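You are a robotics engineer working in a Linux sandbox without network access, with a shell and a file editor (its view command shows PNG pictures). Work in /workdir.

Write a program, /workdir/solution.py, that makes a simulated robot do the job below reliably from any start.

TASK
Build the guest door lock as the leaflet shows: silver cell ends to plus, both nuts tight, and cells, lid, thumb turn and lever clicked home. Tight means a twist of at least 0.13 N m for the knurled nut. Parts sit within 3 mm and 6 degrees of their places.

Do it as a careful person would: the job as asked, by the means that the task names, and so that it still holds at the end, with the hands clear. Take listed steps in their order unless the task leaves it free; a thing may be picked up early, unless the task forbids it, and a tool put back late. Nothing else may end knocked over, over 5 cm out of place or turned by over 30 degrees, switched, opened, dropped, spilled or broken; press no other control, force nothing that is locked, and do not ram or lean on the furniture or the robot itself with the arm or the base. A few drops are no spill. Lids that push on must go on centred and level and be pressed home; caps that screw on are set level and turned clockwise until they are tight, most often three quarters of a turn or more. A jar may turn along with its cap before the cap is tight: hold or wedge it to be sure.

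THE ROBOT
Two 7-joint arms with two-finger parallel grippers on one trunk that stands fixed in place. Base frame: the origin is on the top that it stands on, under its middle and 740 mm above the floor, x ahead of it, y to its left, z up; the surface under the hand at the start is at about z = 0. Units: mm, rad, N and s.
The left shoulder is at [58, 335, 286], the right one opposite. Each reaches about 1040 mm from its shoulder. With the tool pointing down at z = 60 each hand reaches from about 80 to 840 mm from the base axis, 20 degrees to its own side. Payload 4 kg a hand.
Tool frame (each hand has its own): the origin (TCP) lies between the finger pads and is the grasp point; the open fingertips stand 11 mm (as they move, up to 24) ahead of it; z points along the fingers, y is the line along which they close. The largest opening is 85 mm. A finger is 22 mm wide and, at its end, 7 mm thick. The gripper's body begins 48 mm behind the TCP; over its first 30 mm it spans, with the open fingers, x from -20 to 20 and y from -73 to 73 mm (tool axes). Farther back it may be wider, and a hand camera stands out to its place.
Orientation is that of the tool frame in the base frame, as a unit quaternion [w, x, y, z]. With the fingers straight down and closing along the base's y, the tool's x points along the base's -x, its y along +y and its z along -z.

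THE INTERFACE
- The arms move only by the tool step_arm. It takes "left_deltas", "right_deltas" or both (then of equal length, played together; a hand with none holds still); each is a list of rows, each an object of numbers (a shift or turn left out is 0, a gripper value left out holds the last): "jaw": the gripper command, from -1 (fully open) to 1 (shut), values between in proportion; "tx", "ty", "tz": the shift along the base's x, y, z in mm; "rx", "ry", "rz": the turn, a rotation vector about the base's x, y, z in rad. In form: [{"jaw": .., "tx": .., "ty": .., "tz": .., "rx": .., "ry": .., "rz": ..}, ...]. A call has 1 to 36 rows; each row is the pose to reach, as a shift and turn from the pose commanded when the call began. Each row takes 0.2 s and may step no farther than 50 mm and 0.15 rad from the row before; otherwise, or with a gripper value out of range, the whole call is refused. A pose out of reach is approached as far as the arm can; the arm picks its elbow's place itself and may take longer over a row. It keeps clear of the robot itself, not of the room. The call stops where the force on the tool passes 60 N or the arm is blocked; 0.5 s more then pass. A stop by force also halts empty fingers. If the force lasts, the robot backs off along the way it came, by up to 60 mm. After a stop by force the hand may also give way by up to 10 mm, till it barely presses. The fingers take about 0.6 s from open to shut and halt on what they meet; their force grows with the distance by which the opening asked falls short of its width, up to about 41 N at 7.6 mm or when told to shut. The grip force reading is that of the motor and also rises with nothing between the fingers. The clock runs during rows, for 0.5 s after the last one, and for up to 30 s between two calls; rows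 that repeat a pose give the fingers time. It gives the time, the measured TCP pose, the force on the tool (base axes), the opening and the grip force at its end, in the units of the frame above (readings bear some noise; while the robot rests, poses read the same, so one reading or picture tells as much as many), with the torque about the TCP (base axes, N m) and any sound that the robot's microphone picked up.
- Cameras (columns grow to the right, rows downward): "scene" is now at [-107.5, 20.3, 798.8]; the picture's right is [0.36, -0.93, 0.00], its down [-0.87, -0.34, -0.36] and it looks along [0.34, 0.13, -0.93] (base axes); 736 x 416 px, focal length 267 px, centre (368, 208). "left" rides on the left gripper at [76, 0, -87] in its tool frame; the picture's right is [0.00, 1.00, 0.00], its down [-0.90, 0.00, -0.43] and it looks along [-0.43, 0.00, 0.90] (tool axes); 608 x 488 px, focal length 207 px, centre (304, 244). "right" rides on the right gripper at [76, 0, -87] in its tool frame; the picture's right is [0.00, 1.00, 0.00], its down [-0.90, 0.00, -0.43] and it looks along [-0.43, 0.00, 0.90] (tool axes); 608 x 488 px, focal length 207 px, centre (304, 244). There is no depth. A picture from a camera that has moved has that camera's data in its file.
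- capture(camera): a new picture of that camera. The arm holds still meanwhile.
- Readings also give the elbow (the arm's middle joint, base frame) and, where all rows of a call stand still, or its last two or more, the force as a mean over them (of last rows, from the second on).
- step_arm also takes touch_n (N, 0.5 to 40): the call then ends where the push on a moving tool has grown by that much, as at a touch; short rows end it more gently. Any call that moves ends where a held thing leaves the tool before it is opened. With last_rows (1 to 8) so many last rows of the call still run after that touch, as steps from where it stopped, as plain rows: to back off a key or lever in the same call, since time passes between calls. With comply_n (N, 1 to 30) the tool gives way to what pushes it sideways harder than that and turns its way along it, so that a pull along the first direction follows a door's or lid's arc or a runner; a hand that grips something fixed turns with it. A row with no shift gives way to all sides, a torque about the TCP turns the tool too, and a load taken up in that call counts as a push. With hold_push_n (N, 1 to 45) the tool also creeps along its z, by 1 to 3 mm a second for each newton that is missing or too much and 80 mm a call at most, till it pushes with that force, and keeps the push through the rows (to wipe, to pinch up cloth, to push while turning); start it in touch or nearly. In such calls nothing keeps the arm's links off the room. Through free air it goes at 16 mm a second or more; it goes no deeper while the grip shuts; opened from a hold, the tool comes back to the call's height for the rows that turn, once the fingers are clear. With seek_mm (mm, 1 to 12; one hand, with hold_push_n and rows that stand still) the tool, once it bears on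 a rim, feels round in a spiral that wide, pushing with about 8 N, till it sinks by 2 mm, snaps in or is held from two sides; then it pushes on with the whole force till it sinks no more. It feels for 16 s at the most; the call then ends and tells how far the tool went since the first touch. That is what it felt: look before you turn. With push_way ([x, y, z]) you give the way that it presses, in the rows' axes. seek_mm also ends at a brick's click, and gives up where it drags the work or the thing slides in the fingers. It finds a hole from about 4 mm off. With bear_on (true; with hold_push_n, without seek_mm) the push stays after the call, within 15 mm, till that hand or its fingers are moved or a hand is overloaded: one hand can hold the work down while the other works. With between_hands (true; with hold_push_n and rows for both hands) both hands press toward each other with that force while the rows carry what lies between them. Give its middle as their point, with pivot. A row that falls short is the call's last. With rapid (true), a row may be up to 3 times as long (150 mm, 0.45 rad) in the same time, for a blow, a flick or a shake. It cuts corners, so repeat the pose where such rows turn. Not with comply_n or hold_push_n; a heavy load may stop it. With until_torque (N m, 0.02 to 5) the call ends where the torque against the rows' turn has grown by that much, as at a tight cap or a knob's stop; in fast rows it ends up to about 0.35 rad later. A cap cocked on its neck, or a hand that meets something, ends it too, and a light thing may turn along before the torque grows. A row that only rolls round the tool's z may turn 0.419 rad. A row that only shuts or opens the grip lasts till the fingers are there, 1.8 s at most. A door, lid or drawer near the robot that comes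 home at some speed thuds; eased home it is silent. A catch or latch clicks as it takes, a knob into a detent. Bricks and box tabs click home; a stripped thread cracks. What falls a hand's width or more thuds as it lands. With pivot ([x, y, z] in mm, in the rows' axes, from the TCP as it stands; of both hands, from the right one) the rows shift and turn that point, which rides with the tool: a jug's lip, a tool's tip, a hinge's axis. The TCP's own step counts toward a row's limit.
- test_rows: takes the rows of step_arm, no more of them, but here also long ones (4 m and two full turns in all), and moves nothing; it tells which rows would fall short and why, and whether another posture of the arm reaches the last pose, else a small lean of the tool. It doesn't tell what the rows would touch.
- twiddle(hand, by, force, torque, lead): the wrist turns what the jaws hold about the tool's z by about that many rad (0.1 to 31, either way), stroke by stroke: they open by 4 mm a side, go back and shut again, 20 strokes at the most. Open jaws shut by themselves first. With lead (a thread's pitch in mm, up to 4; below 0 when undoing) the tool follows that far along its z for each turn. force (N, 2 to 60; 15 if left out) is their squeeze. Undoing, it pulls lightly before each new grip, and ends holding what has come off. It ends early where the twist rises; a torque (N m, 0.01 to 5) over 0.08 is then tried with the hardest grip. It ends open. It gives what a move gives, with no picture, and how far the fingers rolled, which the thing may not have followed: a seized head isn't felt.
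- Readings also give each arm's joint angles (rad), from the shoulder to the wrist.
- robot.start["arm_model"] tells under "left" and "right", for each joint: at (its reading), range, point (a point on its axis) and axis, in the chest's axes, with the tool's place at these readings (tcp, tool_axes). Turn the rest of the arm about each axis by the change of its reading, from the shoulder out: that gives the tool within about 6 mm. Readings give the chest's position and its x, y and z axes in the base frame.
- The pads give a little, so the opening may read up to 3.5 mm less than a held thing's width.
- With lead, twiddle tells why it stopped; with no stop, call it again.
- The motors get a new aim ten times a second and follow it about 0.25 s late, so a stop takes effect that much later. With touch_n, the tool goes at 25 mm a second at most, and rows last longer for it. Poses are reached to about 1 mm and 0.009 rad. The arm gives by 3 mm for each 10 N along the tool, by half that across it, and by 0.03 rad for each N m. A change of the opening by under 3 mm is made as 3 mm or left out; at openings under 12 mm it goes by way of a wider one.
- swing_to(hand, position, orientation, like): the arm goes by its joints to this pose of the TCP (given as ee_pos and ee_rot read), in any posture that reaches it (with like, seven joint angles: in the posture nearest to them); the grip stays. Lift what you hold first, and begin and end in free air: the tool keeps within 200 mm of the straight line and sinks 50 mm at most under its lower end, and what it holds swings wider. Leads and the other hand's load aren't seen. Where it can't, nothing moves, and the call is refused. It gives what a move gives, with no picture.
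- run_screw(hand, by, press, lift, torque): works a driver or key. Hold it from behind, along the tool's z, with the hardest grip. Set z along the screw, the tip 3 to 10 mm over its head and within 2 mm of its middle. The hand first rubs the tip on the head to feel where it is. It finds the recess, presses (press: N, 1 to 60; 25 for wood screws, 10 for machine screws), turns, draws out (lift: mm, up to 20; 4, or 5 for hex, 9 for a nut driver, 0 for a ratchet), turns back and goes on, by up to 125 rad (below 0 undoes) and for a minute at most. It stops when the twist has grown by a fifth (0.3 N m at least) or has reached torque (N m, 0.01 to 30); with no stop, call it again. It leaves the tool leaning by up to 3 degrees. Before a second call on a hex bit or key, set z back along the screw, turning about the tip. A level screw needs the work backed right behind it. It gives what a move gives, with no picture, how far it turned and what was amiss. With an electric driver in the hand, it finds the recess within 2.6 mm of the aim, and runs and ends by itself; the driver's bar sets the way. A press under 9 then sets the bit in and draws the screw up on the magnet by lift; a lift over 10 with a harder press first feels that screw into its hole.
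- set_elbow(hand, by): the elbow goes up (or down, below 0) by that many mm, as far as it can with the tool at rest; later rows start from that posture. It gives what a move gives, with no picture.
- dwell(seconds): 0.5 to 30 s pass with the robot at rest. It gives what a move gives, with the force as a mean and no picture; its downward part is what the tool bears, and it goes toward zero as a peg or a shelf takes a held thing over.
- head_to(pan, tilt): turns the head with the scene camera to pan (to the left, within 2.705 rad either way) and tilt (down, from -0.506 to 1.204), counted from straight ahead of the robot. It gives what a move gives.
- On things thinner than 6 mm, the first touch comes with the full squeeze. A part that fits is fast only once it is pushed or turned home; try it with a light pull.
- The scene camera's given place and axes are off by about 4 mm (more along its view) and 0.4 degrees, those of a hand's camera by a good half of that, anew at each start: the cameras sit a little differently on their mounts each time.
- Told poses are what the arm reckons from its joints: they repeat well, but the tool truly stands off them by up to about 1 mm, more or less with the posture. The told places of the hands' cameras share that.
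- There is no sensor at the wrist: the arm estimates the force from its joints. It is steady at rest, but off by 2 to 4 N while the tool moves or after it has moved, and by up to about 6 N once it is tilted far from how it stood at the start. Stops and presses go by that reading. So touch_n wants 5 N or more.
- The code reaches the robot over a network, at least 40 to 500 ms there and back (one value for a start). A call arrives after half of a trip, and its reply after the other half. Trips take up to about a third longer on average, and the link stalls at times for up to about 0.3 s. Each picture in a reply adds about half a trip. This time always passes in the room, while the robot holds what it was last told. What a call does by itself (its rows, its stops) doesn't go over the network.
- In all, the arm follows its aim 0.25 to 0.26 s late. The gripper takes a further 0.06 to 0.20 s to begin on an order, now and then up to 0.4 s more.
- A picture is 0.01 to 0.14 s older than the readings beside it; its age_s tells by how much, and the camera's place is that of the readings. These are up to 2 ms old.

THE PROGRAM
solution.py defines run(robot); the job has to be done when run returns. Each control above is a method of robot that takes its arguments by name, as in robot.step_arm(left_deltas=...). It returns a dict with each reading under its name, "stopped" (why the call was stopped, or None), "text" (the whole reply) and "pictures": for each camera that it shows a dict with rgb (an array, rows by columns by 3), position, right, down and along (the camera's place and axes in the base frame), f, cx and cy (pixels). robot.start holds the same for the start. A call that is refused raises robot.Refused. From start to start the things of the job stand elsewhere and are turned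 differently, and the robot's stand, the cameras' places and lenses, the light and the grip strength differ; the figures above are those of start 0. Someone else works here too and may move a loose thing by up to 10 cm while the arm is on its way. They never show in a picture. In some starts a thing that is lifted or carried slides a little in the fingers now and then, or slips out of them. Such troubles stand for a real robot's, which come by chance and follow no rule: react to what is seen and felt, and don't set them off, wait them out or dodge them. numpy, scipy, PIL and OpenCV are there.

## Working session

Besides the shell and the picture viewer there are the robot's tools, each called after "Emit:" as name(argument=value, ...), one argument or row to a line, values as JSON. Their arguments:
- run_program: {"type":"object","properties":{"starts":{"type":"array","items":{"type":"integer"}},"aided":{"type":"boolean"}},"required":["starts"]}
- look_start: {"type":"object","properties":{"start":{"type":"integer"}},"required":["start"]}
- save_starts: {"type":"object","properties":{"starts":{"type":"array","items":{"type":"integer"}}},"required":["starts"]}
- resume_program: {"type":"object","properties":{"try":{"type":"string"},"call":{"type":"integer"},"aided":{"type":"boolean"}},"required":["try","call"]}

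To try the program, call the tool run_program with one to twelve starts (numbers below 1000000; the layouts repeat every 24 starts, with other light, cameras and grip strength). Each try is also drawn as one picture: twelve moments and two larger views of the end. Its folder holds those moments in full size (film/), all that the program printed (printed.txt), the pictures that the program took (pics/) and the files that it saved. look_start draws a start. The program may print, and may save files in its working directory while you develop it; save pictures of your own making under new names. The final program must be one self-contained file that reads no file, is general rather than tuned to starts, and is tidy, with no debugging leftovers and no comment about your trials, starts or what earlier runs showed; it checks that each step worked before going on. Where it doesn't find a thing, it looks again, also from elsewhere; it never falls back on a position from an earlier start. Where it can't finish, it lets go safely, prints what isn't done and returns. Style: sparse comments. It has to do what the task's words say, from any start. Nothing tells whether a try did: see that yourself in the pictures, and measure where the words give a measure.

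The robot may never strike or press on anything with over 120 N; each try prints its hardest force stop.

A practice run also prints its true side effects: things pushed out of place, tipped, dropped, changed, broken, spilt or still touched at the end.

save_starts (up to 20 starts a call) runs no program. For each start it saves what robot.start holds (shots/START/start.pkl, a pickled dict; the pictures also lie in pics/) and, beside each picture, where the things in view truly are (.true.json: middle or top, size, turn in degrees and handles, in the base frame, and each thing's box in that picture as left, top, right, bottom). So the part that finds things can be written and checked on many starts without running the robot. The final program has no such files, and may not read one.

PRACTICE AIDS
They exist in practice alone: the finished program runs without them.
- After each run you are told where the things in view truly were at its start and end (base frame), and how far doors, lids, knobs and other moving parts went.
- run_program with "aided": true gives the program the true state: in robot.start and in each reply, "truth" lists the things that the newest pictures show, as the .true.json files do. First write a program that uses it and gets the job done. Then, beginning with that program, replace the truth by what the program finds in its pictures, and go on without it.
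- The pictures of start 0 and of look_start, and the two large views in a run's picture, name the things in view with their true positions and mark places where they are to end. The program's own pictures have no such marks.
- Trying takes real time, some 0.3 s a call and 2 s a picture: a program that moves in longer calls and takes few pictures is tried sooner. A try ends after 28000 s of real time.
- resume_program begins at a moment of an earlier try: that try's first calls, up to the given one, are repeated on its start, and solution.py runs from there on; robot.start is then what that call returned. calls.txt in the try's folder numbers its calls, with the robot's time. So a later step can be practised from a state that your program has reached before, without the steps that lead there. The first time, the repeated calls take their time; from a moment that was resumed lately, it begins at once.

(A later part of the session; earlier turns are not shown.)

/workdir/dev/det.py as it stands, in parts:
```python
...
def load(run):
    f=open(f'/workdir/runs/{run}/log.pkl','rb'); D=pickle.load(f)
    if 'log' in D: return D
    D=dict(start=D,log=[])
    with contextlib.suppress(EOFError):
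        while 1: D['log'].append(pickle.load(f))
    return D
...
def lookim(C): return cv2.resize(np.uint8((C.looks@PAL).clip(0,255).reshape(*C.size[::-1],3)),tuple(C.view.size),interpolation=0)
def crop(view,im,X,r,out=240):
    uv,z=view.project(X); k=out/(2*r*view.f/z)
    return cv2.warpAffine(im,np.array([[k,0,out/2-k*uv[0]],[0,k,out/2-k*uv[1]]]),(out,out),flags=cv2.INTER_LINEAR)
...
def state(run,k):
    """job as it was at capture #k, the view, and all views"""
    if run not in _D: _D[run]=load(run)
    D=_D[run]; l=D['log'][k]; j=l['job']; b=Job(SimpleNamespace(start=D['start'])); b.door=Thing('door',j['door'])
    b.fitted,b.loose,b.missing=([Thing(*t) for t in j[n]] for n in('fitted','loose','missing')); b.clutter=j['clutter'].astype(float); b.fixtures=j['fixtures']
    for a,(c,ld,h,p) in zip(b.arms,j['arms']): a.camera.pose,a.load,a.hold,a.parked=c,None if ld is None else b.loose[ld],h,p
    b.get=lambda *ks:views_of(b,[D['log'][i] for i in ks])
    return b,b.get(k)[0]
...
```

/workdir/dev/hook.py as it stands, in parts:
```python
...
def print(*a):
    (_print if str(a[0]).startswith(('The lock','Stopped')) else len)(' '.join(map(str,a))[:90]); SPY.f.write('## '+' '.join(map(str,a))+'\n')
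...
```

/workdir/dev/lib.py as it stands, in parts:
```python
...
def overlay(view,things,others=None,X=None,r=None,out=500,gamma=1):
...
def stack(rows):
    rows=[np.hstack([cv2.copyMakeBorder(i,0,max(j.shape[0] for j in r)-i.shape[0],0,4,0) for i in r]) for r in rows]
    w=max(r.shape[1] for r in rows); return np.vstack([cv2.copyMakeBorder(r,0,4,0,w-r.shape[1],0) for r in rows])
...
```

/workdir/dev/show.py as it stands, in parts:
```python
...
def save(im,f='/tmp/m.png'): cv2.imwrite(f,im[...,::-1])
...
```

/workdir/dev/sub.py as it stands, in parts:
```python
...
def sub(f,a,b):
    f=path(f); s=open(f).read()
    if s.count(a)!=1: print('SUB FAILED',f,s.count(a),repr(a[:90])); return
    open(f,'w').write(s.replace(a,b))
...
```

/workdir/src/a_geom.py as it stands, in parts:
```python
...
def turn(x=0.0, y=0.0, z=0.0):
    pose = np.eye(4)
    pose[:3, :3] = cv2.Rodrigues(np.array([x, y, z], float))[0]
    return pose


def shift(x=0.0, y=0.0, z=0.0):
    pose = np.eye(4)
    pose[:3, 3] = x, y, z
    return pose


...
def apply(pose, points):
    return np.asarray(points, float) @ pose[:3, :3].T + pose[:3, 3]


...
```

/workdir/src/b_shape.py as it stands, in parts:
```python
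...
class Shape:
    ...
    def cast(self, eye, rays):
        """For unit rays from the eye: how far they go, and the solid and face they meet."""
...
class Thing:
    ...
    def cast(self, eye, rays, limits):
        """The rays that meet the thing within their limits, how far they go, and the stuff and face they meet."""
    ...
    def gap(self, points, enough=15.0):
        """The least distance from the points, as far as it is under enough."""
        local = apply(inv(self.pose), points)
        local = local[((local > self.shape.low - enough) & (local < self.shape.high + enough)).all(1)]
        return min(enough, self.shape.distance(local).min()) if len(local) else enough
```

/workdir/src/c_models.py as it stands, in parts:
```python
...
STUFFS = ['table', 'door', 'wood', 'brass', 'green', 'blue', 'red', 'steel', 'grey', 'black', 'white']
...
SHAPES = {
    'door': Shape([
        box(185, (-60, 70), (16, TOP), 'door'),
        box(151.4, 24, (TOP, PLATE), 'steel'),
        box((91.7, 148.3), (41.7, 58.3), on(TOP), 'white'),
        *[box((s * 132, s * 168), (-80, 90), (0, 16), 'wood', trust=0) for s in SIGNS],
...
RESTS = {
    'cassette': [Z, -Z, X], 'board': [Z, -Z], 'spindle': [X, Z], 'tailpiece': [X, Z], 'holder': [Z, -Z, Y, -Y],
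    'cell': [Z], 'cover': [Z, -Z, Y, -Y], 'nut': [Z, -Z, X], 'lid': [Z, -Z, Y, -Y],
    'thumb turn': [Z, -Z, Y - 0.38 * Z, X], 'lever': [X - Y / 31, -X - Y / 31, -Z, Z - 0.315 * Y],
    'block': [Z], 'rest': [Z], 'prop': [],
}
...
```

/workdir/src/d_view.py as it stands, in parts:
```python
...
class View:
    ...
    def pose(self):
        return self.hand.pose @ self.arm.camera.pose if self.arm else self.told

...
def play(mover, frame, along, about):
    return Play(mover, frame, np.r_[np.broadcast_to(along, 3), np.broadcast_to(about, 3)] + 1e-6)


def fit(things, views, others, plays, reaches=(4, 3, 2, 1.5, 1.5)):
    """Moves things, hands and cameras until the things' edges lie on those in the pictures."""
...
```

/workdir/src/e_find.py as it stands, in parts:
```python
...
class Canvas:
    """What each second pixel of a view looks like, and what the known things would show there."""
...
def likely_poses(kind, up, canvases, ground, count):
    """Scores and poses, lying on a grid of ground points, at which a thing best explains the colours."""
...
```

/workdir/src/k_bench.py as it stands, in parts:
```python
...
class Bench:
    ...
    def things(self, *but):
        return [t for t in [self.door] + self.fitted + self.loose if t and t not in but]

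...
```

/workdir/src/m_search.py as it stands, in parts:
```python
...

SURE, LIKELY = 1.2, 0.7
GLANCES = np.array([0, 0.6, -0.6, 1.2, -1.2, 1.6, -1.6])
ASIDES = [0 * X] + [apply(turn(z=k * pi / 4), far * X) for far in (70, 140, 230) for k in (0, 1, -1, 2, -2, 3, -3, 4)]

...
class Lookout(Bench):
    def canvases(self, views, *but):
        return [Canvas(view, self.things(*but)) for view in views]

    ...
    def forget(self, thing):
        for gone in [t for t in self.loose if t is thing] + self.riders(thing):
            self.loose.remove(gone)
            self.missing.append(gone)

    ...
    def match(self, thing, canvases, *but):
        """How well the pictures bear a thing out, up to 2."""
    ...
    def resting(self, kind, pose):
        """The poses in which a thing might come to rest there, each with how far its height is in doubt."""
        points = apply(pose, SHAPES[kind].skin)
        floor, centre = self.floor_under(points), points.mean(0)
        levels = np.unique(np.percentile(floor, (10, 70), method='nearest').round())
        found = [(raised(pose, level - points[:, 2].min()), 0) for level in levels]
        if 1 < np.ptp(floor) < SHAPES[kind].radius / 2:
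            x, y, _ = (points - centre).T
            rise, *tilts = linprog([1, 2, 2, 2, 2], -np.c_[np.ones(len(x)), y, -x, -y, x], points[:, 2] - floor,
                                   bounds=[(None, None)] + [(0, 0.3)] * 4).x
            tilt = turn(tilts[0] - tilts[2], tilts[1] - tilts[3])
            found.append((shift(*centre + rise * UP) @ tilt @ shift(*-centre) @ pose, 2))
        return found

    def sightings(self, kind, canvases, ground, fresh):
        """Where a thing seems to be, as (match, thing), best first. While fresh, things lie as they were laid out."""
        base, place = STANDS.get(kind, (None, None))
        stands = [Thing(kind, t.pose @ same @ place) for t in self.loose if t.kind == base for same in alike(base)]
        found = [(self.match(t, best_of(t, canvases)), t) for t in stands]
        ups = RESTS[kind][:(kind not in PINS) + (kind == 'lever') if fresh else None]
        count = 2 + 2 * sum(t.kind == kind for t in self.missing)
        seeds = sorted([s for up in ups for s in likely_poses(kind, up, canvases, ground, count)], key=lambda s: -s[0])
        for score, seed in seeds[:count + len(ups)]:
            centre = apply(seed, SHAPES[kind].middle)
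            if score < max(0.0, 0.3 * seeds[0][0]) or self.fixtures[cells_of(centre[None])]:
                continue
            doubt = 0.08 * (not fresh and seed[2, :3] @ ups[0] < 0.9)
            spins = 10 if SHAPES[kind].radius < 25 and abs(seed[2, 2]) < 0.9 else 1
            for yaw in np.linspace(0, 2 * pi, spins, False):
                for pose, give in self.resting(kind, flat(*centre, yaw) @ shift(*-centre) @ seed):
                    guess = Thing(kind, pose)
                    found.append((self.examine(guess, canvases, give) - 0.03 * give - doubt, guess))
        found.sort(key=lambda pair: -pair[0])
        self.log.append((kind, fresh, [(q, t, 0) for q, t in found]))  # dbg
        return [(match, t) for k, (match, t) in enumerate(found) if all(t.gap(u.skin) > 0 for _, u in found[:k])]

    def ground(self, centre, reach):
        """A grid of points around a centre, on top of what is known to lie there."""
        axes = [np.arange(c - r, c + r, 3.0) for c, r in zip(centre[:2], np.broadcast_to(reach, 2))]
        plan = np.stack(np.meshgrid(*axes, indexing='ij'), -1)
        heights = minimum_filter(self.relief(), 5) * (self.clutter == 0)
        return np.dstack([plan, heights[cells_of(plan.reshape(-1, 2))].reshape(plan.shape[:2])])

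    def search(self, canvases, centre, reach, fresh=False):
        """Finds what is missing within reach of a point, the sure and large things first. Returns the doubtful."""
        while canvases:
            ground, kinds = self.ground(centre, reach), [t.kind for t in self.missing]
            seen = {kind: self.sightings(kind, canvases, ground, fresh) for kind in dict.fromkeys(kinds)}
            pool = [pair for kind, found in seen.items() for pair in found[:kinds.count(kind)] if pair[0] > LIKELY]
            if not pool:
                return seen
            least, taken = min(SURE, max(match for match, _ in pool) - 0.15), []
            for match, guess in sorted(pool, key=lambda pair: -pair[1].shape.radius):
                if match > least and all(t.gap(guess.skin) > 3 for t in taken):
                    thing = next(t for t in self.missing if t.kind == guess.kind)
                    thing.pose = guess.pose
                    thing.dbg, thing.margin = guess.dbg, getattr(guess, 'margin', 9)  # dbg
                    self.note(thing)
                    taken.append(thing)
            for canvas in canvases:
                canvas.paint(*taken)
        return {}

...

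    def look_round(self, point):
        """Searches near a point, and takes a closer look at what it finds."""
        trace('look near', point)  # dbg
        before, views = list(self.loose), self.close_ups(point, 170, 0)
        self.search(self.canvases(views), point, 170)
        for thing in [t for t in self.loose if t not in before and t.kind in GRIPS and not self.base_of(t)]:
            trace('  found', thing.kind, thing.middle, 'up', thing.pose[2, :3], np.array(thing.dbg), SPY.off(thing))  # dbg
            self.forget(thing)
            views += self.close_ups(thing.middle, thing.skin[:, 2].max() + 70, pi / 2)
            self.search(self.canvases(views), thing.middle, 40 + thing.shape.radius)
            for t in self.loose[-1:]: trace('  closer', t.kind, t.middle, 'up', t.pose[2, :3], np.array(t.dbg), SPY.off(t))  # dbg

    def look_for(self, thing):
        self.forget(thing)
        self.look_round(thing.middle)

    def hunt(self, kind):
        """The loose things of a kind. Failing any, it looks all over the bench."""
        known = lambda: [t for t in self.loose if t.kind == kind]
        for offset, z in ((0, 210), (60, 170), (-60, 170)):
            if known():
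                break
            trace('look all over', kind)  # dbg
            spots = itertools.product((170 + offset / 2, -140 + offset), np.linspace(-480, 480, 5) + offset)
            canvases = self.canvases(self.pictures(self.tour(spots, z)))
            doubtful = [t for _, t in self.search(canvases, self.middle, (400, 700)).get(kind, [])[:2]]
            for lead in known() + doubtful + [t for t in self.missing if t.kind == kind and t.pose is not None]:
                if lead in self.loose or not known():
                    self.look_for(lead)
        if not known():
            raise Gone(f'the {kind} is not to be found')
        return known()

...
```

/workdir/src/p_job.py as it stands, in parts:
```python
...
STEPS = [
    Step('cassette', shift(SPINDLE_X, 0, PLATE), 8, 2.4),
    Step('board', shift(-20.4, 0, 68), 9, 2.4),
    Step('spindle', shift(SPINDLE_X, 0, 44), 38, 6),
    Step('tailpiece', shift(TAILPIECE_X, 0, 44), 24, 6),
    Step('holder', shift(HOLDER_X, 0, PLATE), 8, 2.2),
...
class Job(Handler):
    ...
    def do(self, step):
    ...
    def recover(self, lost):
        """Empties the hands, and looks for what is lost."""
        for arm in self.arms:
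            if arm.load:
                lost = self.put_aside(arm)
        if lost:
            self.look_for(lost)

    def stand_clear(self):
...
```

View /tmp/m.png

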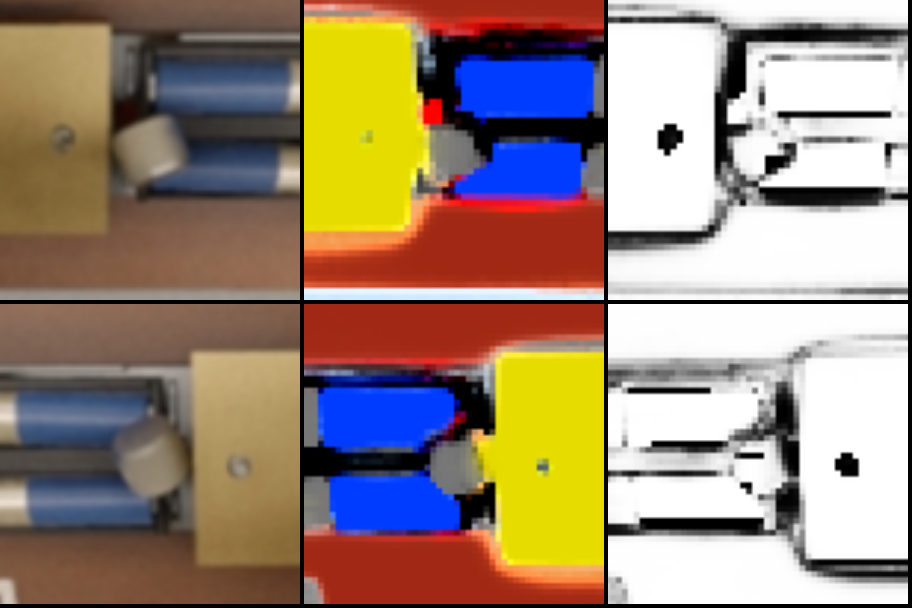

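```bash
cd /workdir/dev; export OMP_NUM_THREADS=1; cp -r ../src ../old/src8; cat sub.py; ./p <<'EOF'
from det import *
def paint(self, *things):
    for thing in things:
        met, far, stuff, _ = thing.cast(self.eye, self.rays, self.far)
        self.far[met], self.stuff[met] = far, stuff
    edges = cv2.morphologyEx(self.stuff.reshape(self.size[::-1]), cv2.MORPH_GRADIENT, np.ones((5, 5)))
    steel = np.float32(self.looks[:, STUFFS.index('steel')]).reshape(edges.shape)
    blends = (edges > 0) * cv2.morphologyEx(steel, cv2.MORPH_TOPHAT, np.ones((K, K)))
    self.explained = np.maximum(self.looks[np.arange(len(self.stuff)), self.stuff], np.float32(self.on_robot))
    self.explained = np.maximum(self.explained, blends.ravel())
Canvas.paint=paint
run='025_start37'
for K in (3,5):
  b,v=state(run,67)
  V=b.get(67,68)
  C=b.canvases(V)
  g=b.ground(np.array([253.66,75.,105.61]),170)
  for up in RESTS['nut']:
    for s,p in likely_poses('nut',up,C,g,2): print(up,round(float(s),2),apply(p,SHAPES['nut'].middle))
  Lookout.log.clear()
  r=b.sightings('nut',C,g,False)
  for q,t,_ in Lookout.log[-1][2][:8]: print(round(q,2),t.middle,t.pose[2,:3],np.array(t.dbg))
X=np.array([242,60,89.])
t=r[0][1]
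row=[[overlay(c.view,[t],b.things(),X,40,300),crop(c.view,lookim(c),X,40,300),crop(c.view,cv2.resize(np.uint8(255*np.repeat(c.explained.reshape(*c.size[::-1],1),3,2)),tuple(c.view.size),interpolation=0),X,40,300)] for c in C]
save(stack(row))
EOF
```

```text
import glob
def path(f): return f if f.startswith('/') else glob.glob(f'/workdir/src/{f}_*.py')[0]
def sub(f,a,b):
    f=path(f); s=open(f).read()
    if s.count(a)!=1: print('SUB FAILED',f,s.count(a),repr(a[:90])); return
    open(f,'w').write(s.replace(a,b))
def put(f,first,nxt,text):
    """replace from first up to (not including) nxt"""
    f=path(f); s=open(f).read()
    try: a=s.index(first); b=s.index(nxt,a+5) if nxt else len(s)
    except ValueError: print('PUT FAILED',f,first,nxt); return
    open(f,'w').write(s[:a]+text+s[b:])
[0. 0. 1.] 0.38 [242.66  61.    88.49]
[0. 0. 1.] 0.08 [317.66 -47.    22.82]
[-0. -0. -1.] 0.38 [242.66  61.    88.49]
[-0. -0. -1.] 0.08 [317.66 -47.    22.82]
[1. 0. 0.] 0.45 [242.66  61.    90.27]
[1. 0. 0.] 0.06 [317.66 -47.    24.6 ]
0.63 [243.45  59.92  83.72] [ 0. -0.  1.] [0.34 0.39 0.1 ]
0.62 [241.93  59.78  82.44] [1. 0. 0.] [0.34 0.46 0.1 ]
0.61 [244.57  61.04  86.47] [ 1. -0.  0.] [0.34 0.44 0.09]
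0.6 [243.51  60.31  83.71] [ 0. -0. -1.] [0.34 0.44 0.1 ]
0.57 [245.56  60.36  85.44] [1. 0. 0.] [0.29 0.46 0.09]
0.53 [240.91  59.29  86.43] [ 1. -0.  0.] [0.29 0.43 0.1 ]
0.53 [242.05  59.21  82.47] [ 1. -0.  0.] [0.33 0.39 0.11]
0.52 [242.49  60.89  86.42] [ 1. -0. -0.] [0.41 0.29 0.1 ]
[0. 0. 1.] 0.37 [242.66  61.    88.49]
[0. 0. 1.] 0.05 [317.66 -47.    22.82]
[-0. -0. -1.] 0.37 [242.66  61.    88.49]
[-0. -0. -1.] 0.05 [317.66 -47.    22.82]
[1. 0. 0.] 0.43 [242.66  61.    90.27]
[1. 0. 0.] 0.02 [317.66 -47.    24.6 ]
0.61 [243.45  59.92  83.72] [ 0. -0.  1.] [0.31 0.39 0.1 ]
0.6 [241.93  59.78  82.44] [1. 0. 0.] [0.32 0.46 0.1 ]
0.58 [244.57  61.04  86.47] [ 1. -0.  0.] [0.31 0.44 0.09]
0.58 [243.51  60.31  83.71] [ 0. -0. -1.] [0.31 0.44 0.09]
0.55 [245.56  60.36  85.44] [1. 0. 0.] [0.26 0.46 0.09]
0.52 [240.91  59.29  86.43] [ 1. -0.  0.] [0.26 0.43 0.1 ]
0.51 [242.05  59.21  82.47] [ 1. -0.  0.] [0.3  0.39 0.11]
0.5 [242.49  60.89  86.42] [ 1. -0. -0.] [0.38 0.29 0.09]
```

View /tmp/m.png

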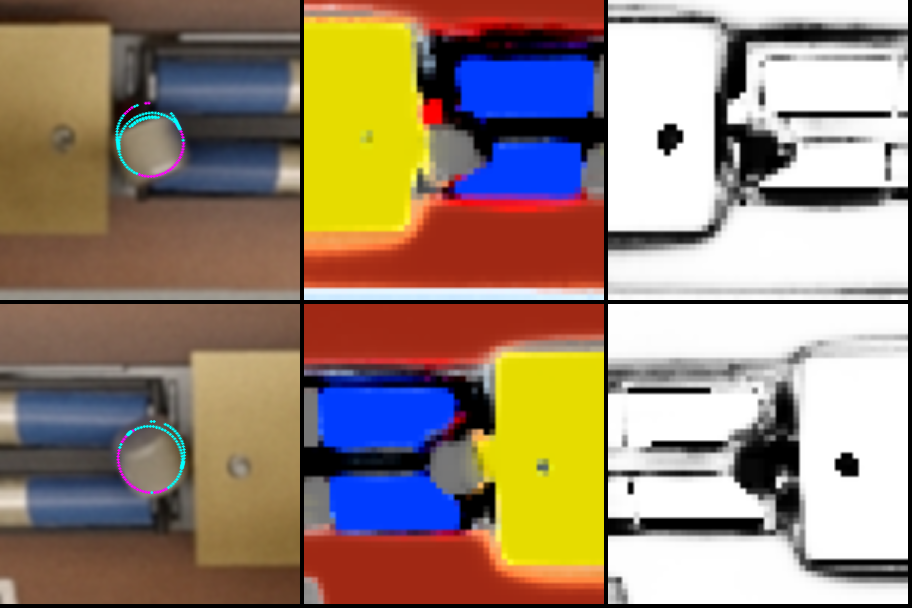

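```bash
cd /workdir/dev; export OMP_NUM_THREADS=1; python - <<'EOF'
from sub import *
sub('e',"""        self.explained = np.maximum(self.looks[np.arange(len(self.stuff)), self.stuff], np.float32(self.on_robot))
        self.explained = np.maximum(self.explained, (edges.ravel() > 0) * self.looks[:, STUFFS.index('steel')])
""","""        # Where two stuffs meet, their colours blend into a thin line that looks like steel.
        steel = np.float32(self.looks[:, STUFFS.index('steel')]).reshape(edges.shape)
        blends = (edges > 0) * cv2.morphologyEx(steel, cv2.MORPH_TOPHAT, np.ones((4, 4)))
        self.explained = np.max([self.looks[np.arange(len(self.stuff)), self.stuff], self.on_robot, blends.ravel()], 0)
""")
EOF
./p <<'EOF'
from det import *
import time
run='025_start37'
b,v=state(run,67)
V=b.get(67,68)
C=b.canvases(V)
F=[]
t0=time.time()
c=np.array([242.66,61,88.5])
for tilt in (0.4,0.8,1.2,1.57):
  for yaw in np.linspace(0,2*pi,int(12*np.sin(tilt)),False):
    t=Thing('nut',shift(*c)@turn(z=yaw)@turn(y=tilt)@shift(*-SHAPES['nut'].middle))
    fit([t],V,b.things(),[play(t,shift(*t.middle),(3,3,3),0.2)],(4,3,2,1.5))
    F.append((b.match(t,C),t))
print(len(F),time.time()-t0)
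F.sort(key=lambda p:-p[0])
for q,t in F[:8]: print(round(q,2),t.middle,t.pose[:3,2],np.array(t.dbg),min(u.gap(t.skin) for u in b.things()))
X=np.array([242,60,89.])
row=[[overlay(c.view,[t],b.things(),X,25,300) for q,t in F[:3]] for c in C]
save(stack(row))
EOF
```

```text
34 2.6899755001068115
0.84 [242.08  60.03  90.28] [-0.84 -0.34  0.41] [0.25 0.68 0.09] 1.3697275841310557
0.76 [242.81  60.34  89.73] [-0.92 -0.34  0.2 ] [0.3  0.56 0.1 ] 0.8526335238741374
0.75 [243.12  60.38  90.45] [ 0.87  0.44 -0.2 ] [0.29 0.55 0.1 ] 1.5909128303273903
0.73 [242.85  60.71  88.32] [0.32 0.03 0.95] [0.27 0.56 0.09] 1.4220527470262105
0.66 [243.33  60.59  89.7 ] [-0.73 -0.68  0.12] [0.3  0.46 0.1 ] 0.8781656580620263
0.66 [243.35  60.64  88.58] [ 0.46 -0.88  0.1 ] [0.34 0.43 0.11] 0.9027091988316158
0.62 [242.84  61.    88.2 ] [ 0.5  -0.44  0.75] [0.25 0.46 0.09] -0.7627234855403602
0.62 [243.14  61.58  89.31] [ 0.07 -0.3   0.95] [0.26 0.45 0.09] -0.47863170279336487
```

View /tmp/m.png

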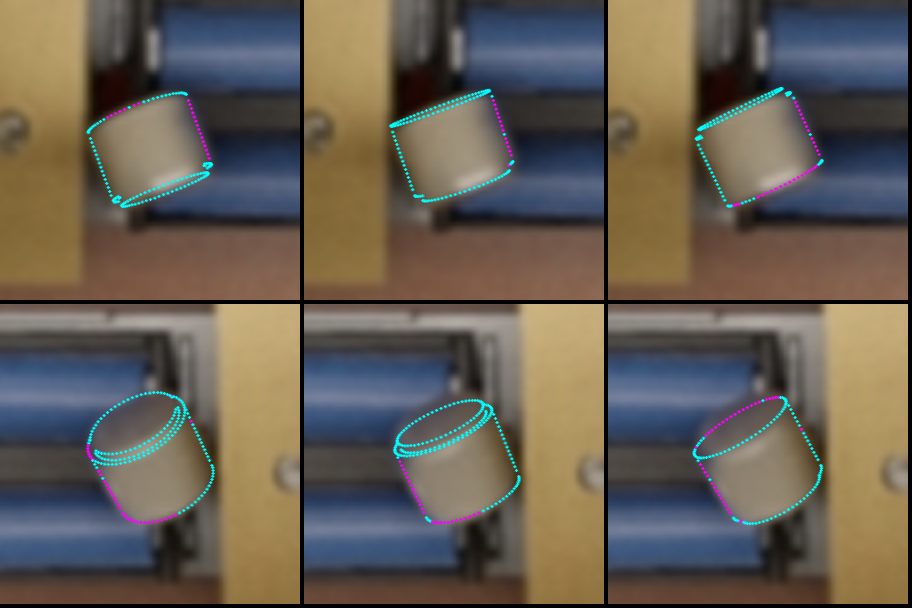

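```bash
cd /workdir/dev; ls; cat build.sh; cat hook.py 2>/dev/null | head -120
```

```text
aid.py
ba.py
base.py
build.sh
conf.py
d1.py
d2.py
d3.py
det.py
e1.py
e2.py
e3.py
e4.py
flip.py
grid.py
hook.py
insp.py
lay.py
leaf.py
lev.py
lib.py
mem.py
mknet.py
net.pkl
offline.py
p
plans.py
px.py
show.py
st.py
state.py
sub.py
t1.py
t2.py
t3.py
t4.py
t_survey.py
t_up.py
tight.py
tr.py
tune.py
tv.sh
us.sh
#!/bin/bash
# build.sh [trial.py] -> dev build ; build.sh final -> clean build
cd /workdir
if [ "$1" = final ]; then cat src/*.py | grep -v '# dbg$' > solution.py; else cat src/*.py "$@" dev/hook.py > solution.py; fi
python3 -m py_compile solution.py && wc -l solution.py


import pickle as _pk, time as _tm, traceback as _tb
Lookout.log=type('L',(),{'append':lambda s,x:0})()
NAMES={'spring cassette':'cassette','lock circuit board':'board','square spindle':'spindle','brass tailpiece':'tailpiece','cell holder':'holder','lock cover':'cover','lock cell':'cell','knurled nut':'nut','battery lid':'lid','thumb turn':'thumb turn','door lever':'lever','lever rest':'rest','cell rest':'rest','spindle block':'block'}
def _snap():
    j=globals().get('JOB')
    if not j or not j.door: return None
    ls=lambda T:[(t.kind,t.pose) for t in T]
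    return dict(door=j.door.pose,fitted=ls(j.fitted),loose=ls(j.loose),missing=ls(j.missing),clutter=j.clutter.astype('f2'),fixtures=j.fixtures,
        arms=[(a.camera.pose,j.loose.index(a.load) if a.load in j.loose else None,a.hold,a.parked) for a in j.arms])
class _Cap(BaseException): pass
class _Spy:
    def __init__(s, robot):
        s._r=robot; s.start=robot.start; s.Refused=robot.Refused; s.k=0; s.lf=open('log.pkl','wb'); _pk.dump(robot.start,s.lf); s.last=robot.start; s.n=0; s.truth=robot.start.get('truth'); s.f=open('trace.txt','w'); s.t0=_tm.time()
    def off(s,part):
        c=[t for t in s.truth or [] if NAMES.get(t['name'])==part.kind]
        if not c: return ''
        t=min(c,key=lambda t:norm(part.middle-t['centre']))
        return f"TRUE{np.round(t['centre']-part.middle,1)} yaw{t['yaw']} tilt{t['tilt']} z{t['foot_top_z']}"
    def __getattr__(s,name):
        def f(**k):
            if s.last['time']>globals().get('CAP',2500) or _tm.time()-s.t0>4500: _print('CAP reached'); raise _Cap()
            try: r=getattr(s._r,name)(**k)
            except s.Refused as e:
                s.f.write(f'   REFUSED {name} {e}\n'); raise
            s.n+=1
            if r.get('truth') is not None: s.truth=r['truth']
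            if name=='capture':
                c=k['camera']; _pk.dump(dict(n=s.n,h=c,pic=r['pictures'][c],last={a:b for a,b in s.last.items() if a not in('pictures','text','arm_model')},truth=r.get('truth'),tag=globals().get('TAG'),job=_snap()),s.lf); s.lf.flush(); s.k+=1
                s.f.write(f'{s.n} capture {c} #{s.k-1}\n')
            elif name=='test_rows': s.f.write(f"{s.n} test {r['text'][:150]}\n")
            else:
                s.last=r; h=k.get('hand') or ('left' if 'left_deltas' in k else 'right')
                known=('time','left_','right_','chest','head pan','left joints','right joints')
                extra=' | '.join(l for l in r['text'].split('\n') if not l.startswith(known))
                o={a:b for a,b in k.items() if not a.endswith('deltas') and a not in('hand','like','orientation','position')}
                s.f.write(f"{s.n} t{r['time']} {name[:5]} {h[0]} {o or ''} p{r[h+'_ee_pos']} F{r[h+'_contact_force']} w{r[h+'_opening']} g{r[h+'_finger_force']} ey{r[h+'_elbow'][1]} {extra.replace('the force on the tool changed by as much as was asked','TOUCH').split('; the commanded')[0][:330]}\n")
            s.f.flush()
            return r
        return f
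_print=print
def print(*a):
    (_print if str(a[0]).startswith(('The lock','Stopped')) else len)(' '.join(map(str,a))[:90]); SPY.f.write('## '+' '.join(map(str,a))+'\n')
def trace(*a): SPY.f.write('## '+' '.join(map(str,a))+'\n')
_run=run
def run(robot):
    global SPY
    SPY=_Spy(robot); np.set_printoptions(precision=2,suppress=True,linewidth=170)
    try: globals().get('trial',_run)(SPY)
    except _Cap: pass
    finally:
        import resource; _print('real %.0f s, cpu %.0f s, %d MB'%(_tm.time()-SPY.t0,_tm.process_time(),resource.getrusage(0).ru_maxrss/1024))
```

```bash
cd /workdir/dev; for f in base.py t4.py d3.py e4.py state.py; do echo "== $f"; head -50 $f | cut -c1-200; done; ls ../runs | sed 's/_start.*//' | uniq -c | tail -14
```

```text
== base.py
import numpy as np, cv2, os, pickle, time
from scipy.spatial.transform import Rotation as Rot
def Rq(q): return Rot.from_quat([q[1],q[2],q[3],q[0]]).as_matrix()
def qR(R):
    q=Rot.from_matrix(R).as_quat(); return [float(q[3]),float(q[0]),float(q[1]),float(q[2])]
def rv(v): return Rot.from_rotvec(v).as_matrix()
def Rz(a): return rv([0,0,a])
def Ry(a): return rv([0,a,0])
def Rx(a): return rv([a,0,0])
DOWN=np.diag([-1.,1,-1])
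D=np.radians
class Bot:
    def __init__(s,robot):
        s.r=robot; s.last=robot.start
        s.p={h:np.array(robot.start[h+'_ee_pos']) for h in('left','right')}
        s.R={h:Rq(robot.start[h+'_ee_rot']) for h in('left','right')}
    def sync(s,h):
        s.p[h]=np.array(s.last[h+'_ee_pos']); s.R[h]=Rq(s.last[h+'_ee_rot'])
    def go(s,h,p=None,R=None,jaw=None,step=45,astep=0.14,**kw):
        p=s.p[h] if p is None else np.array(p,float); R=s.R[h] if R is None else R
        d=p-s.p[h]; w=Rot.from_matrix(R@s.R[h].T).as_rotvec()
        n=max(1,int(np.ceil(max(np.linalg.norm(d)/step,np.linalg.norm(w)/astep))))
        rows=[]
        for i in range(1,n+1):
            f=i/n; r=dict(zip(('tx','ty','tz','rx','ry','rz'),map(float,np.r_[d*f,w*f])))
            if jaw is not None: r['jaw']=jaw
            rows.append(r)
        s.last=s.r.step_arm(**{h+'_deltas':rows},**kw)
        s.p[h]=p; s.R[h]=R
        err=np.linalg.norm(np.array(s.last[h+'_ee_pos'])-p)
        if s.last['stopped'] or err>3:
            print('STOP',h,s.last['stopped'],err); s.sync(h)
        return s.last
== t4.py

def upset(job, kind, rng):
    part=job.hunt(kind)[0]
    angle=rng.choice([0.8,1.5,2.15,2.15]) if kind not in PINS+('cell','lever') else rng.choice([0.3,1.2])
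    over=rng.random()<0.25
    for _ in range(3):
        source=Station(job,part,part.pose,(14,7))
        want=max(0,angle-1.35)
        G=[g for g in GRIPS[kind] if g.cost<3.1 and source.least(g)<99 and source.least(g)>7*(want-0.1)**2*(want>0.1)-1e-6]
        ways=best_ways(job.arms,G,source,count=30) or best_ways(job.arms,GRIPS[kind],source,count=30)
        opts=[]
        spots=job.free_spots(part)
        for c,(w,) in ways[:12]:
            for _ in range(40):
                xy=apply(job.door.pose,(rng.uniform(-150,150),rng.uniform(-90,90),0))[:2] if over else spots[rng.integers(6)]
                sg=rng.choice([-1,1]); 
                for ph in np.linspace(-1.35,1.35,19):
                    held=turn(y=ph)@DOWN@inv(w.grip.tool)
                    rot=np.arccos(np.clip(held[2,:3]@w.part[2,:3],-1,1))
                    opts.append((abs(rot-angle)+0.01*rng.random()+0.01*c,w,xy,ph,rng.uniform(-pi,pi)))
        H=job.relief(part); pick=None
        for _,w,xy,ph,yaw in sorted(opts,key=lambda o:o[0])[:1500]:
            tool=flat(*xy,0,yaw)@turn(y=ph)@DOWN
            P=apply(tool,np.vstack([gripper(85.).skin,apply(inv(w.grip.tool),part.shape.skin)]))
            low=apply(tool@inv(w.grip.tool),part.shape.skin)[:,2].min()
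            tool=raised(tool,max((maximum_filter(H,5)[cells_of(P)]-P[:,2]).max()+15,-low+rng.uniform(40,90)))
            if tool[2,3]<230 and w.arm.posture(aloft(tool),tool)[1]<4 and job.crowding(tool,85,part)<1: pick=w,tool; break
        if not pick: trace('UPSET none'); return
        w,tool=pick
        if job.take(part,w): break
    else: return
    job.carry(w.arm,tool)
    w.arm.load=None; w.arm.rows([w.arm.tool]*6,85)
    trace('UPSET',kind,'over' if over else '','rot %.2f'%np.arccos(np.clip(part.pose[2,:3]@w.part[2,:3],-1,1)),part.middle)
    unstopped(w.arm.move(raised(w.arm.tool,40)))
    job.look_for(part)

def trial(robot):
    job = Job(robot); globals()['JOB']=job
    rng=np.random.default_rng(int(robot.start['pictures']['scene']['rgb'].sum()))
    res=[]
    try:
        job.survey()
        steps=[s for k,s in enumerate(STEPS) if k not in (6,7,8,11)]
        chosen=set(rng.permutation(len(steps))[:5])
        Arm.screw=lambda s,a,t:(s.set_jaws(26),('torque asked for',38))[1]
        for k,step in enumerate(steps):
            globals()['TAG']=step.kind
            if k in chosen:
                try: upset(job,step.kind,rng)
== d3.py
import sys; sys.path.insert(0,'/workdir/dev')
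from d2 import *
LEAF=Shape([box(210,(-96+k*6.7,96),(0,(k+1)*13.2),'white',trust=0) for k in range(20)])
for s in sys.argv[1:]:
    b,V=state(s); b.map_clutter(b.canvases(V)); np.save(f'/tmp/clut_{s}.npy',b.clutter); out=[]; t0=time.time()
    t=[t for t in b.truth+b.robot.start['truth']+[dict(name='leaflet',centre=[2000,0,0],size=0,yaw=-90)] if t['name']=='leaflet'][0]; np.save(f'/tmp/clut0_{s}.npy',(b.map_clutter(b.canvases([b.scene])
    for step in STEPS:
        if not any(t.kind==step.kind for t in b.loose): out.append(step.kind+' MISSING'); continue
        for k in range(4):
            try: part,how,ways=b.plan(step)
            except Trouble as e: out.append(f'{step.kind} FAIL'); part=None; break
            g=min(min(leaf.gap(apply(w.tool,gripper(round(w.opening,1)).skin),60),leaf.gap(apply(raised(w.tool,65),gripper(85.).skin),60)) for w in (ways[0],ways[-1]))
            out.append('%s:%s%s%.0f/%.0f'%(step.kind[:4],{'direct':'','detour':'DET','handover':'HAND'}[how],ways[0].arm.side[0],np.degrees(lean(ways[0].tool)),np.degrees(lean(ways[-1].tool)))+(f'<LEA
            if how!='detour': break
            part.pose=ways[-1].part
        if part: part.pose=b.door.pose@step.seat; b.loose.remove(part); b.fitted.append(part)
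    print(s,t['centre'],t['size'],t['yaw'],'%.0fs'%(time.time()-t0),*[o for o in out if not o.endswith((':l0/0',':r0/0'))])
== e4.py
from sub import *
H='/workdir/dev/hook.py'
sub(H,"s.log=[];","s.k=0; s.lf=open('log.pkl','wb'); _pk.dump(robot.start,s.lf);")
sub(H,"s.log.append(dict(","_pk.dump(dict(")
sub(H,"job=_snap()))","job=_snap()),s.lf); s.lf.flush(); s.k+=1")
sub(H,"#{len(s.log)-1}","#{s.k-1}")
sub(H,"        _pk.dump(dict(log=SPY.log,start=robot.start,extra=globals().get('EXTRA')),open('log.pkl','wb'))\n","")
sub(H,"_print('real %.0f s, cpu %.0f s'%(_tm.time()-SPY.t0,_tm.process_time()))","import resource; _print('real %.0f s, cpu %.0f s, %d MB'%(_tm.time()-SPY.t0,_tm.process_time(),resource.getrusage(0).r
s=open('det.py').read()
s=s.replace("pickle.load(open(f'/workdir/runs/{run}/log.pkl','rb'))","load(run)")
s=s.replace("def views_of","""def load(run):
    f=open(f'/workdir/runs/{run}/log.pkl','rb'); D=pickle.load(f)
    if 'log' in D: return D
    D=dict(start=D,log=[])
    with contextlib.suppress(EOFError):
        while 1: D['log'].append(pickle.load(f))
    return D
def views_of""",1)
open('det.py','w').write(s)
== state.py

import pickle as _p
class _Pk(_p.Pickler):
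    def persistent_id(s,o):
        if o is SPY: return 'robot'
        if isinstance(o,View): return 'view'
        if isinstance(o,type) and o.__name__ in('Bench','Job','Arm','Thing','Shape','Solid','Table'): return 'c:'+o.__name__
        for k,v in SHAPES.items():
            if o is v: return 's:'+k
class _Un(_p.Unpickler):
    def persistent_load(s,k): return SPY if k=='robot' else None if k=='view' else globals()[k[2:]] if k[0]=='c' else SHAPES[k[2:]]
def dump_state(b,name):
    b.reading={k:v for k,v in b.reading.items() if k!='pictures'}
    for a in b.arms: a.heard=''
    with open(f'state_{name}.pkl','wb') as f: _Pk(f).dump(b)
    SPY.f.write(f'== state {name} at call {SPY.n}\n')
def load_state(run,name):
    b=_Un(open(f'/workdir/runs/{run}/state_{name}.pkl','rb')).load()
    if 'left_ee_pos' in SPY.start: b.reading=SPY.start
    return b
def old_views(b,run,idx):
    L=_p.load(open(f'/workdir/runs/{run}/log.pkl','rb'))['log']; keep=b.reading; V=[]
    for i in idx:
        b.reading=L[i]['last']; V.append(View(L[i]['pic'],[a for a in b.arms if a.side==L[i]['h']][0]))
    b.reading=keep; return V
def retruth(b,part):
    for a in b.arms:
        if not a.parked:
            a.load=None; a.move(aloft(a.tool),opening=85,rest=6); v=a.look()
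    c=[t for t in SPY.truth if NAMES.get(t['name'])==part.kind]; print(c)
    c=[t for t in c if all(norm(f.middle-t['centre'])>8 for f in b.things(part) if f.kind==part.kind)]
    t=min(c,key=lambda t:norm(part.middle-t['centre'])); part.pose=from_truth(t,[v]).pose
    return t['tilt']<5 or part.kind in('lever','cell')
def steps(b,lo,hi):
    global TAG
    for i in range(lo,hi):
        step=STEPS[i]; dump_state(b,i); TAG=f'{i}{step.kind}'
        for k in range(3):
            try: b.fit_part(step); break
            except Trouble as e:
                print('TROUBLE',e)
                if k==2 or not isinstance(e,Lost) or not retruth(b,e.part): dump_state(b,'x'); return
    dump_state(b,hi)
      1 010
      1 011
      1 012
      1 013
      1 014
      1 015
     12 016
     12 017
     12 020
     12 021
     12 022
     12 023
     12 024
     12 025
```

```bash
cd /workdir/dev; export OMP_NUM_THREADS=1; python - <<'EOF'
from sub import *
sub('m',"        if 1 < np.ptp(floor) < SHAPES[kind].radius / 2:\n","        radius = SHAPES[kind].radius\n        if 1 < np.ptp(floor) < (radius / 2 if radius > SMALL else np.inf):\n")
sub('m',"shift(*-centre) @ pose, 2))","shift(*-centre) @ pose, 2 if radius > SMALL else 3))")
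sub('m',"spins = 10 if SHAPES[kind].radius < 25 and","spins = 10 if SHAPES[kind].radius < SMALL and")
sub('m',"SURE, LIKELY = 1.2, 0.7\n","SURE, LIKELY = 1.2, 0.7\nSMALL = 25\n")
EOF
./p <<'EOF'
from det import *
import time
print({k:round(s.radius,1) for k,s in SHAPES.items()})
run='025_start37'
b,v=state(run,67)
V=b.get(67,68)
C=b.canvases(V)
g=b.ground(np.array([253.66,75.,105.61]),170)
t0=time.time()
Lookout.log.clear()
r=b.sightings('nut',C,g,False)
print(time.time()-t0,len(Lookout.log[-1][2]))
for q,t,_ in Lookout.log[-1][2][:8]: print(round(q,2),t.middle,t.pose[:3,2],np.array(t.dbg))
V=b.get(65,66,67,68)
C=b.canvases(V)
r=b.sightings('nut',C,g,False)
for q,t,_ in Lookout.log[-1][2][:8]: print(round(q,2),t.middle,t.pose[:3,2],np.array(t.dbg))
EOF
```

```text
{'door': np.float64(209.1), 'cassette': np.float64(29.1), 'board': np.float64(31.1), 'block': np.float64(78.7), 'spindle': np.float64(35.5), 'tailpiece': np.float64(28.3), 'holder': np.float64(62.9), 'cell': np.float64(26.9), 'cover': np.float64(96.6), 'nut': np.float64(13.9), 'lid': np.float64(69.8), 'thumb turn': np.float64(23.4), 'lever': np.float64(69.0), 'rest': np.float64(69.6), 'prop': np.float64(61.3)}
8.780612230300903 36
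0.65 [242.24  60.02  90.85] [ 0.87  0.38 -0.32] [0.27 0.65 0.09]
0.62 [242.97  60.23  89.96] [-0.9  -0.37  0.22] [0.29 0.6  0.09]
0.62 [242.11  59.91  90.66] [-0.82 -0.37  0.43] [0.24 0.65 0.1 ]
0.62 [242.15  60.01  90.02] [ 0.9   0.3  -0.32] [0.26 0.61 0.09]
0.59 [243.12  59.81  87.5 ] [0.26 0.24 0.94] [0.22 0.55 0.1 ]
0.55 [243.45  59.92  83.72] [0. 0. 1.] [0.26 0.39 0.09]
0.55 [241.93  59.78  82.44] [0.89 0.45 0.  ] [0.26 0.46 0.1 ]
0.53 [244.57  61.04  86.47] [-0.84 -0.55  0.  ] [0.26 0.44 0.09]
0.67 [242.02  60.02  89.25] [-0.87 -0.3   0.4 ] [0.24 0.68 0.08]
0.66 [242.04  59.96  89.42] [-0.85 -0.33  0.4 ] [0.23 0.68 0.08]
0.58 [244.4   61.07  86.44] [-0.87 -0.49  0.  ] [0.29 0.45 0.08]
0.57 [244.6   60.44  86.46] [-0.97 -0.25  0.  ] [0.27 0.47 0.08]
0.57 [242.08  60.06  89.82] [ 0.89  0.31 -0.34] [0.24 0.58 0.08]
0.56 [242.68  60.31  89.16] [0.26 0.2  0.94] [0.25 0.49 0.08]
0.56 [242.14  60.02  90.49] [ 0.88  0.35 -0.34] [0.22 0.59 0.08]
0.56 [243.31  60.49  83.76] [-0.  0.  1.] [0.31 0.33 0.08]
```

```bash
cd /workdir/dev; export OMP_NUM_THREADS=1; python - <<'EOF'
from sub import *
sub('m',"def search(self, canvases, centre, reach, fresh=False):","def search(self, canvases, centre, reach, fresh=False, likely=LIKELY):")
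sub('m',"if pair[0] > LIKELY]","if pair[0] > likely]")
sub('m',"    def look_round(self, point):\n        \"\"\"Searches near a point, and takes a closer look at what it finds.\"\"\"\n",
 "    def look_for(self, lost, likely=LIKELY):\n        \"\"\"Searches near where a thing last was, and takes a closer look at what it finds.\"\"\"\n        self.forget(lost)\n        point = lost.middle\n")
sub('m',"self.search(self.canvases(views), point, 170)","self.search(self.canvases(views), point, 170, likely=likely)")
sub('m',"self.search(self.canvases(views), thing.middle, 40 + thing.shape.radius)","self.search(self.canvases(views), thing.middle, 40 + thing.shape.radius, likely=likely)")
sub('m',"""    def look_for(self, thing):
        self.forget(thing)
        self.look_round(thing.middle)

""","")
sub('m',"for offset, z in ((0, 210), (60, 170), (-60, 170)):","for offset, z, likely in ((0, 210, 0.6), (60, 170, 0.55), (-60, 170, 0.5)):")
sub('m',"                    self.look_for(lead)","                    self.look_for(lead, likely)")
EOF
grep -n look_round ../src/*.py
cat > resume.py <<'EOF'

def restored(robot, run, k):
    import pickle
    f=open(f'/workdir/runs/{run}/log.pkl','rb'); start=pickle.load(f)
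    for _ in range(k+1): l=pickle.load(f)
    j=l['job']; now=robot.start; robot.start=start; b=Job(robot); b.reading=now if 'left_ee_pos' in now else l['last']
    b.door=Thing('door',j['door'])
    b.fitted,b.loose,b.missing=([Thing(*t) for t in j[n]] for n in('fitted','loose','missing')); b.clutter=j['clutter'].astype(float); b.fixtures=j['fixtures']
    for a,(c,ld,h,p) in zip(b.arms,j['arms']): a.camera.pose,a.load,a.hold,a.parked=c,None if ld is None else b.loose[ld],h,p
    globals()['JOB']=b
    return b
def go_on(job, lost=None):
    try:
        job.recover(lost)
        for step in STEPS[len(job.fitted):]:
            globals()['TAG']=step.kind
            job.do(step)
        print('The lock is built.')
    except Trouble as trouble: print(f'Stopped: {trouble}')
    finally: job.stand_clear()
EOF
cat > /tmp/r1.py <<'EOF'
def trial(robot):
    globals()['CAP']=4000
    job=restored(robot,'025_start37',67)
    go_on(job,job.missing[0])
EOF
./build.sh dev/resume.py /tmp/r1.py; grep -n '^39[23] ' ../runs/025_start37/calls.txt
```

```text
2216 solution.py
392:392 1178.3 s step_arm
393:393 1178.4 s capture
```

Emit:
resume_program(
  try="025_start37",
  call=392,
)

```text
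start 37: the program ran to its end; ended at 2558 s after 466 calls; force stops 0; side effects: none; picture: runs/026_start37/film.png
truly, at the start (base frame, mm): spring cassette middle [361.0, 192.0, 7.0], turned -29.0 degrees; lock circuit board middle [342.0, 616.0, 7.0], turned 7.0 degrees; square spindle middle [430.0, 475.0, 41.0], turned -69.0 degrees; brass tailpiece middle [448.0, 428.0, 34.0], turned -69.0 degrees; cell holder middle [313.0, 354.0, 7.0], turned -167.0 degrees; lock cover middle [272.0, -116.0, 13.0], turned 3.0 degrees; lock cell middle [6.0, 242.0, 7.0], turned -127.0 degrees; lock cell middle [183.0, 519.0, 7.0], turned -124.0 degrees; lock cell middle [177.0, 314.0, 7.0], turned -66.0 degrees; lock cell middle [316.0, 428.0, 7.0], turned -173.0 degrees; knurled nut middle [329.0, -320.0, 7.0], turned -49.0 degrees; knurled nut middle [144.0, -273.0, 7.0], turned 11.0 degrees; battery lid middle [342.0, -433.0, 13.0], turned 92.0 degrees; thumb turn middle [150.0, -196.0, 11.0], turned 33.0 degrees; door lever middle [370.0, 11.0, 11.0], turned -112.0 degrees; leaflet middle [634.0, 110.0, 133.0], turned -98.0 degrees
truly, at the end (base frame, mm): lock cover middle [245.0, 163.0, 74.0], turned -90.0 degrees; knurled nut middle [245.0, 240.0, 94.0], turned -16.0 degrees; knurled nut middle [245.0, 84.0, 94.0], turned 74.0 degrees; battery lid middle [245.0, 8.0, 74.0], turned -90.0 degrees; thumb turn middle [245.0, 158.0, 98.0], turned 90.0 degrees; door lever middle [296.0, 201.0, 110.0], turned -91.0 degrees
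The lock is built.
real 1061 s, cpu 249 s, 265 MB
```

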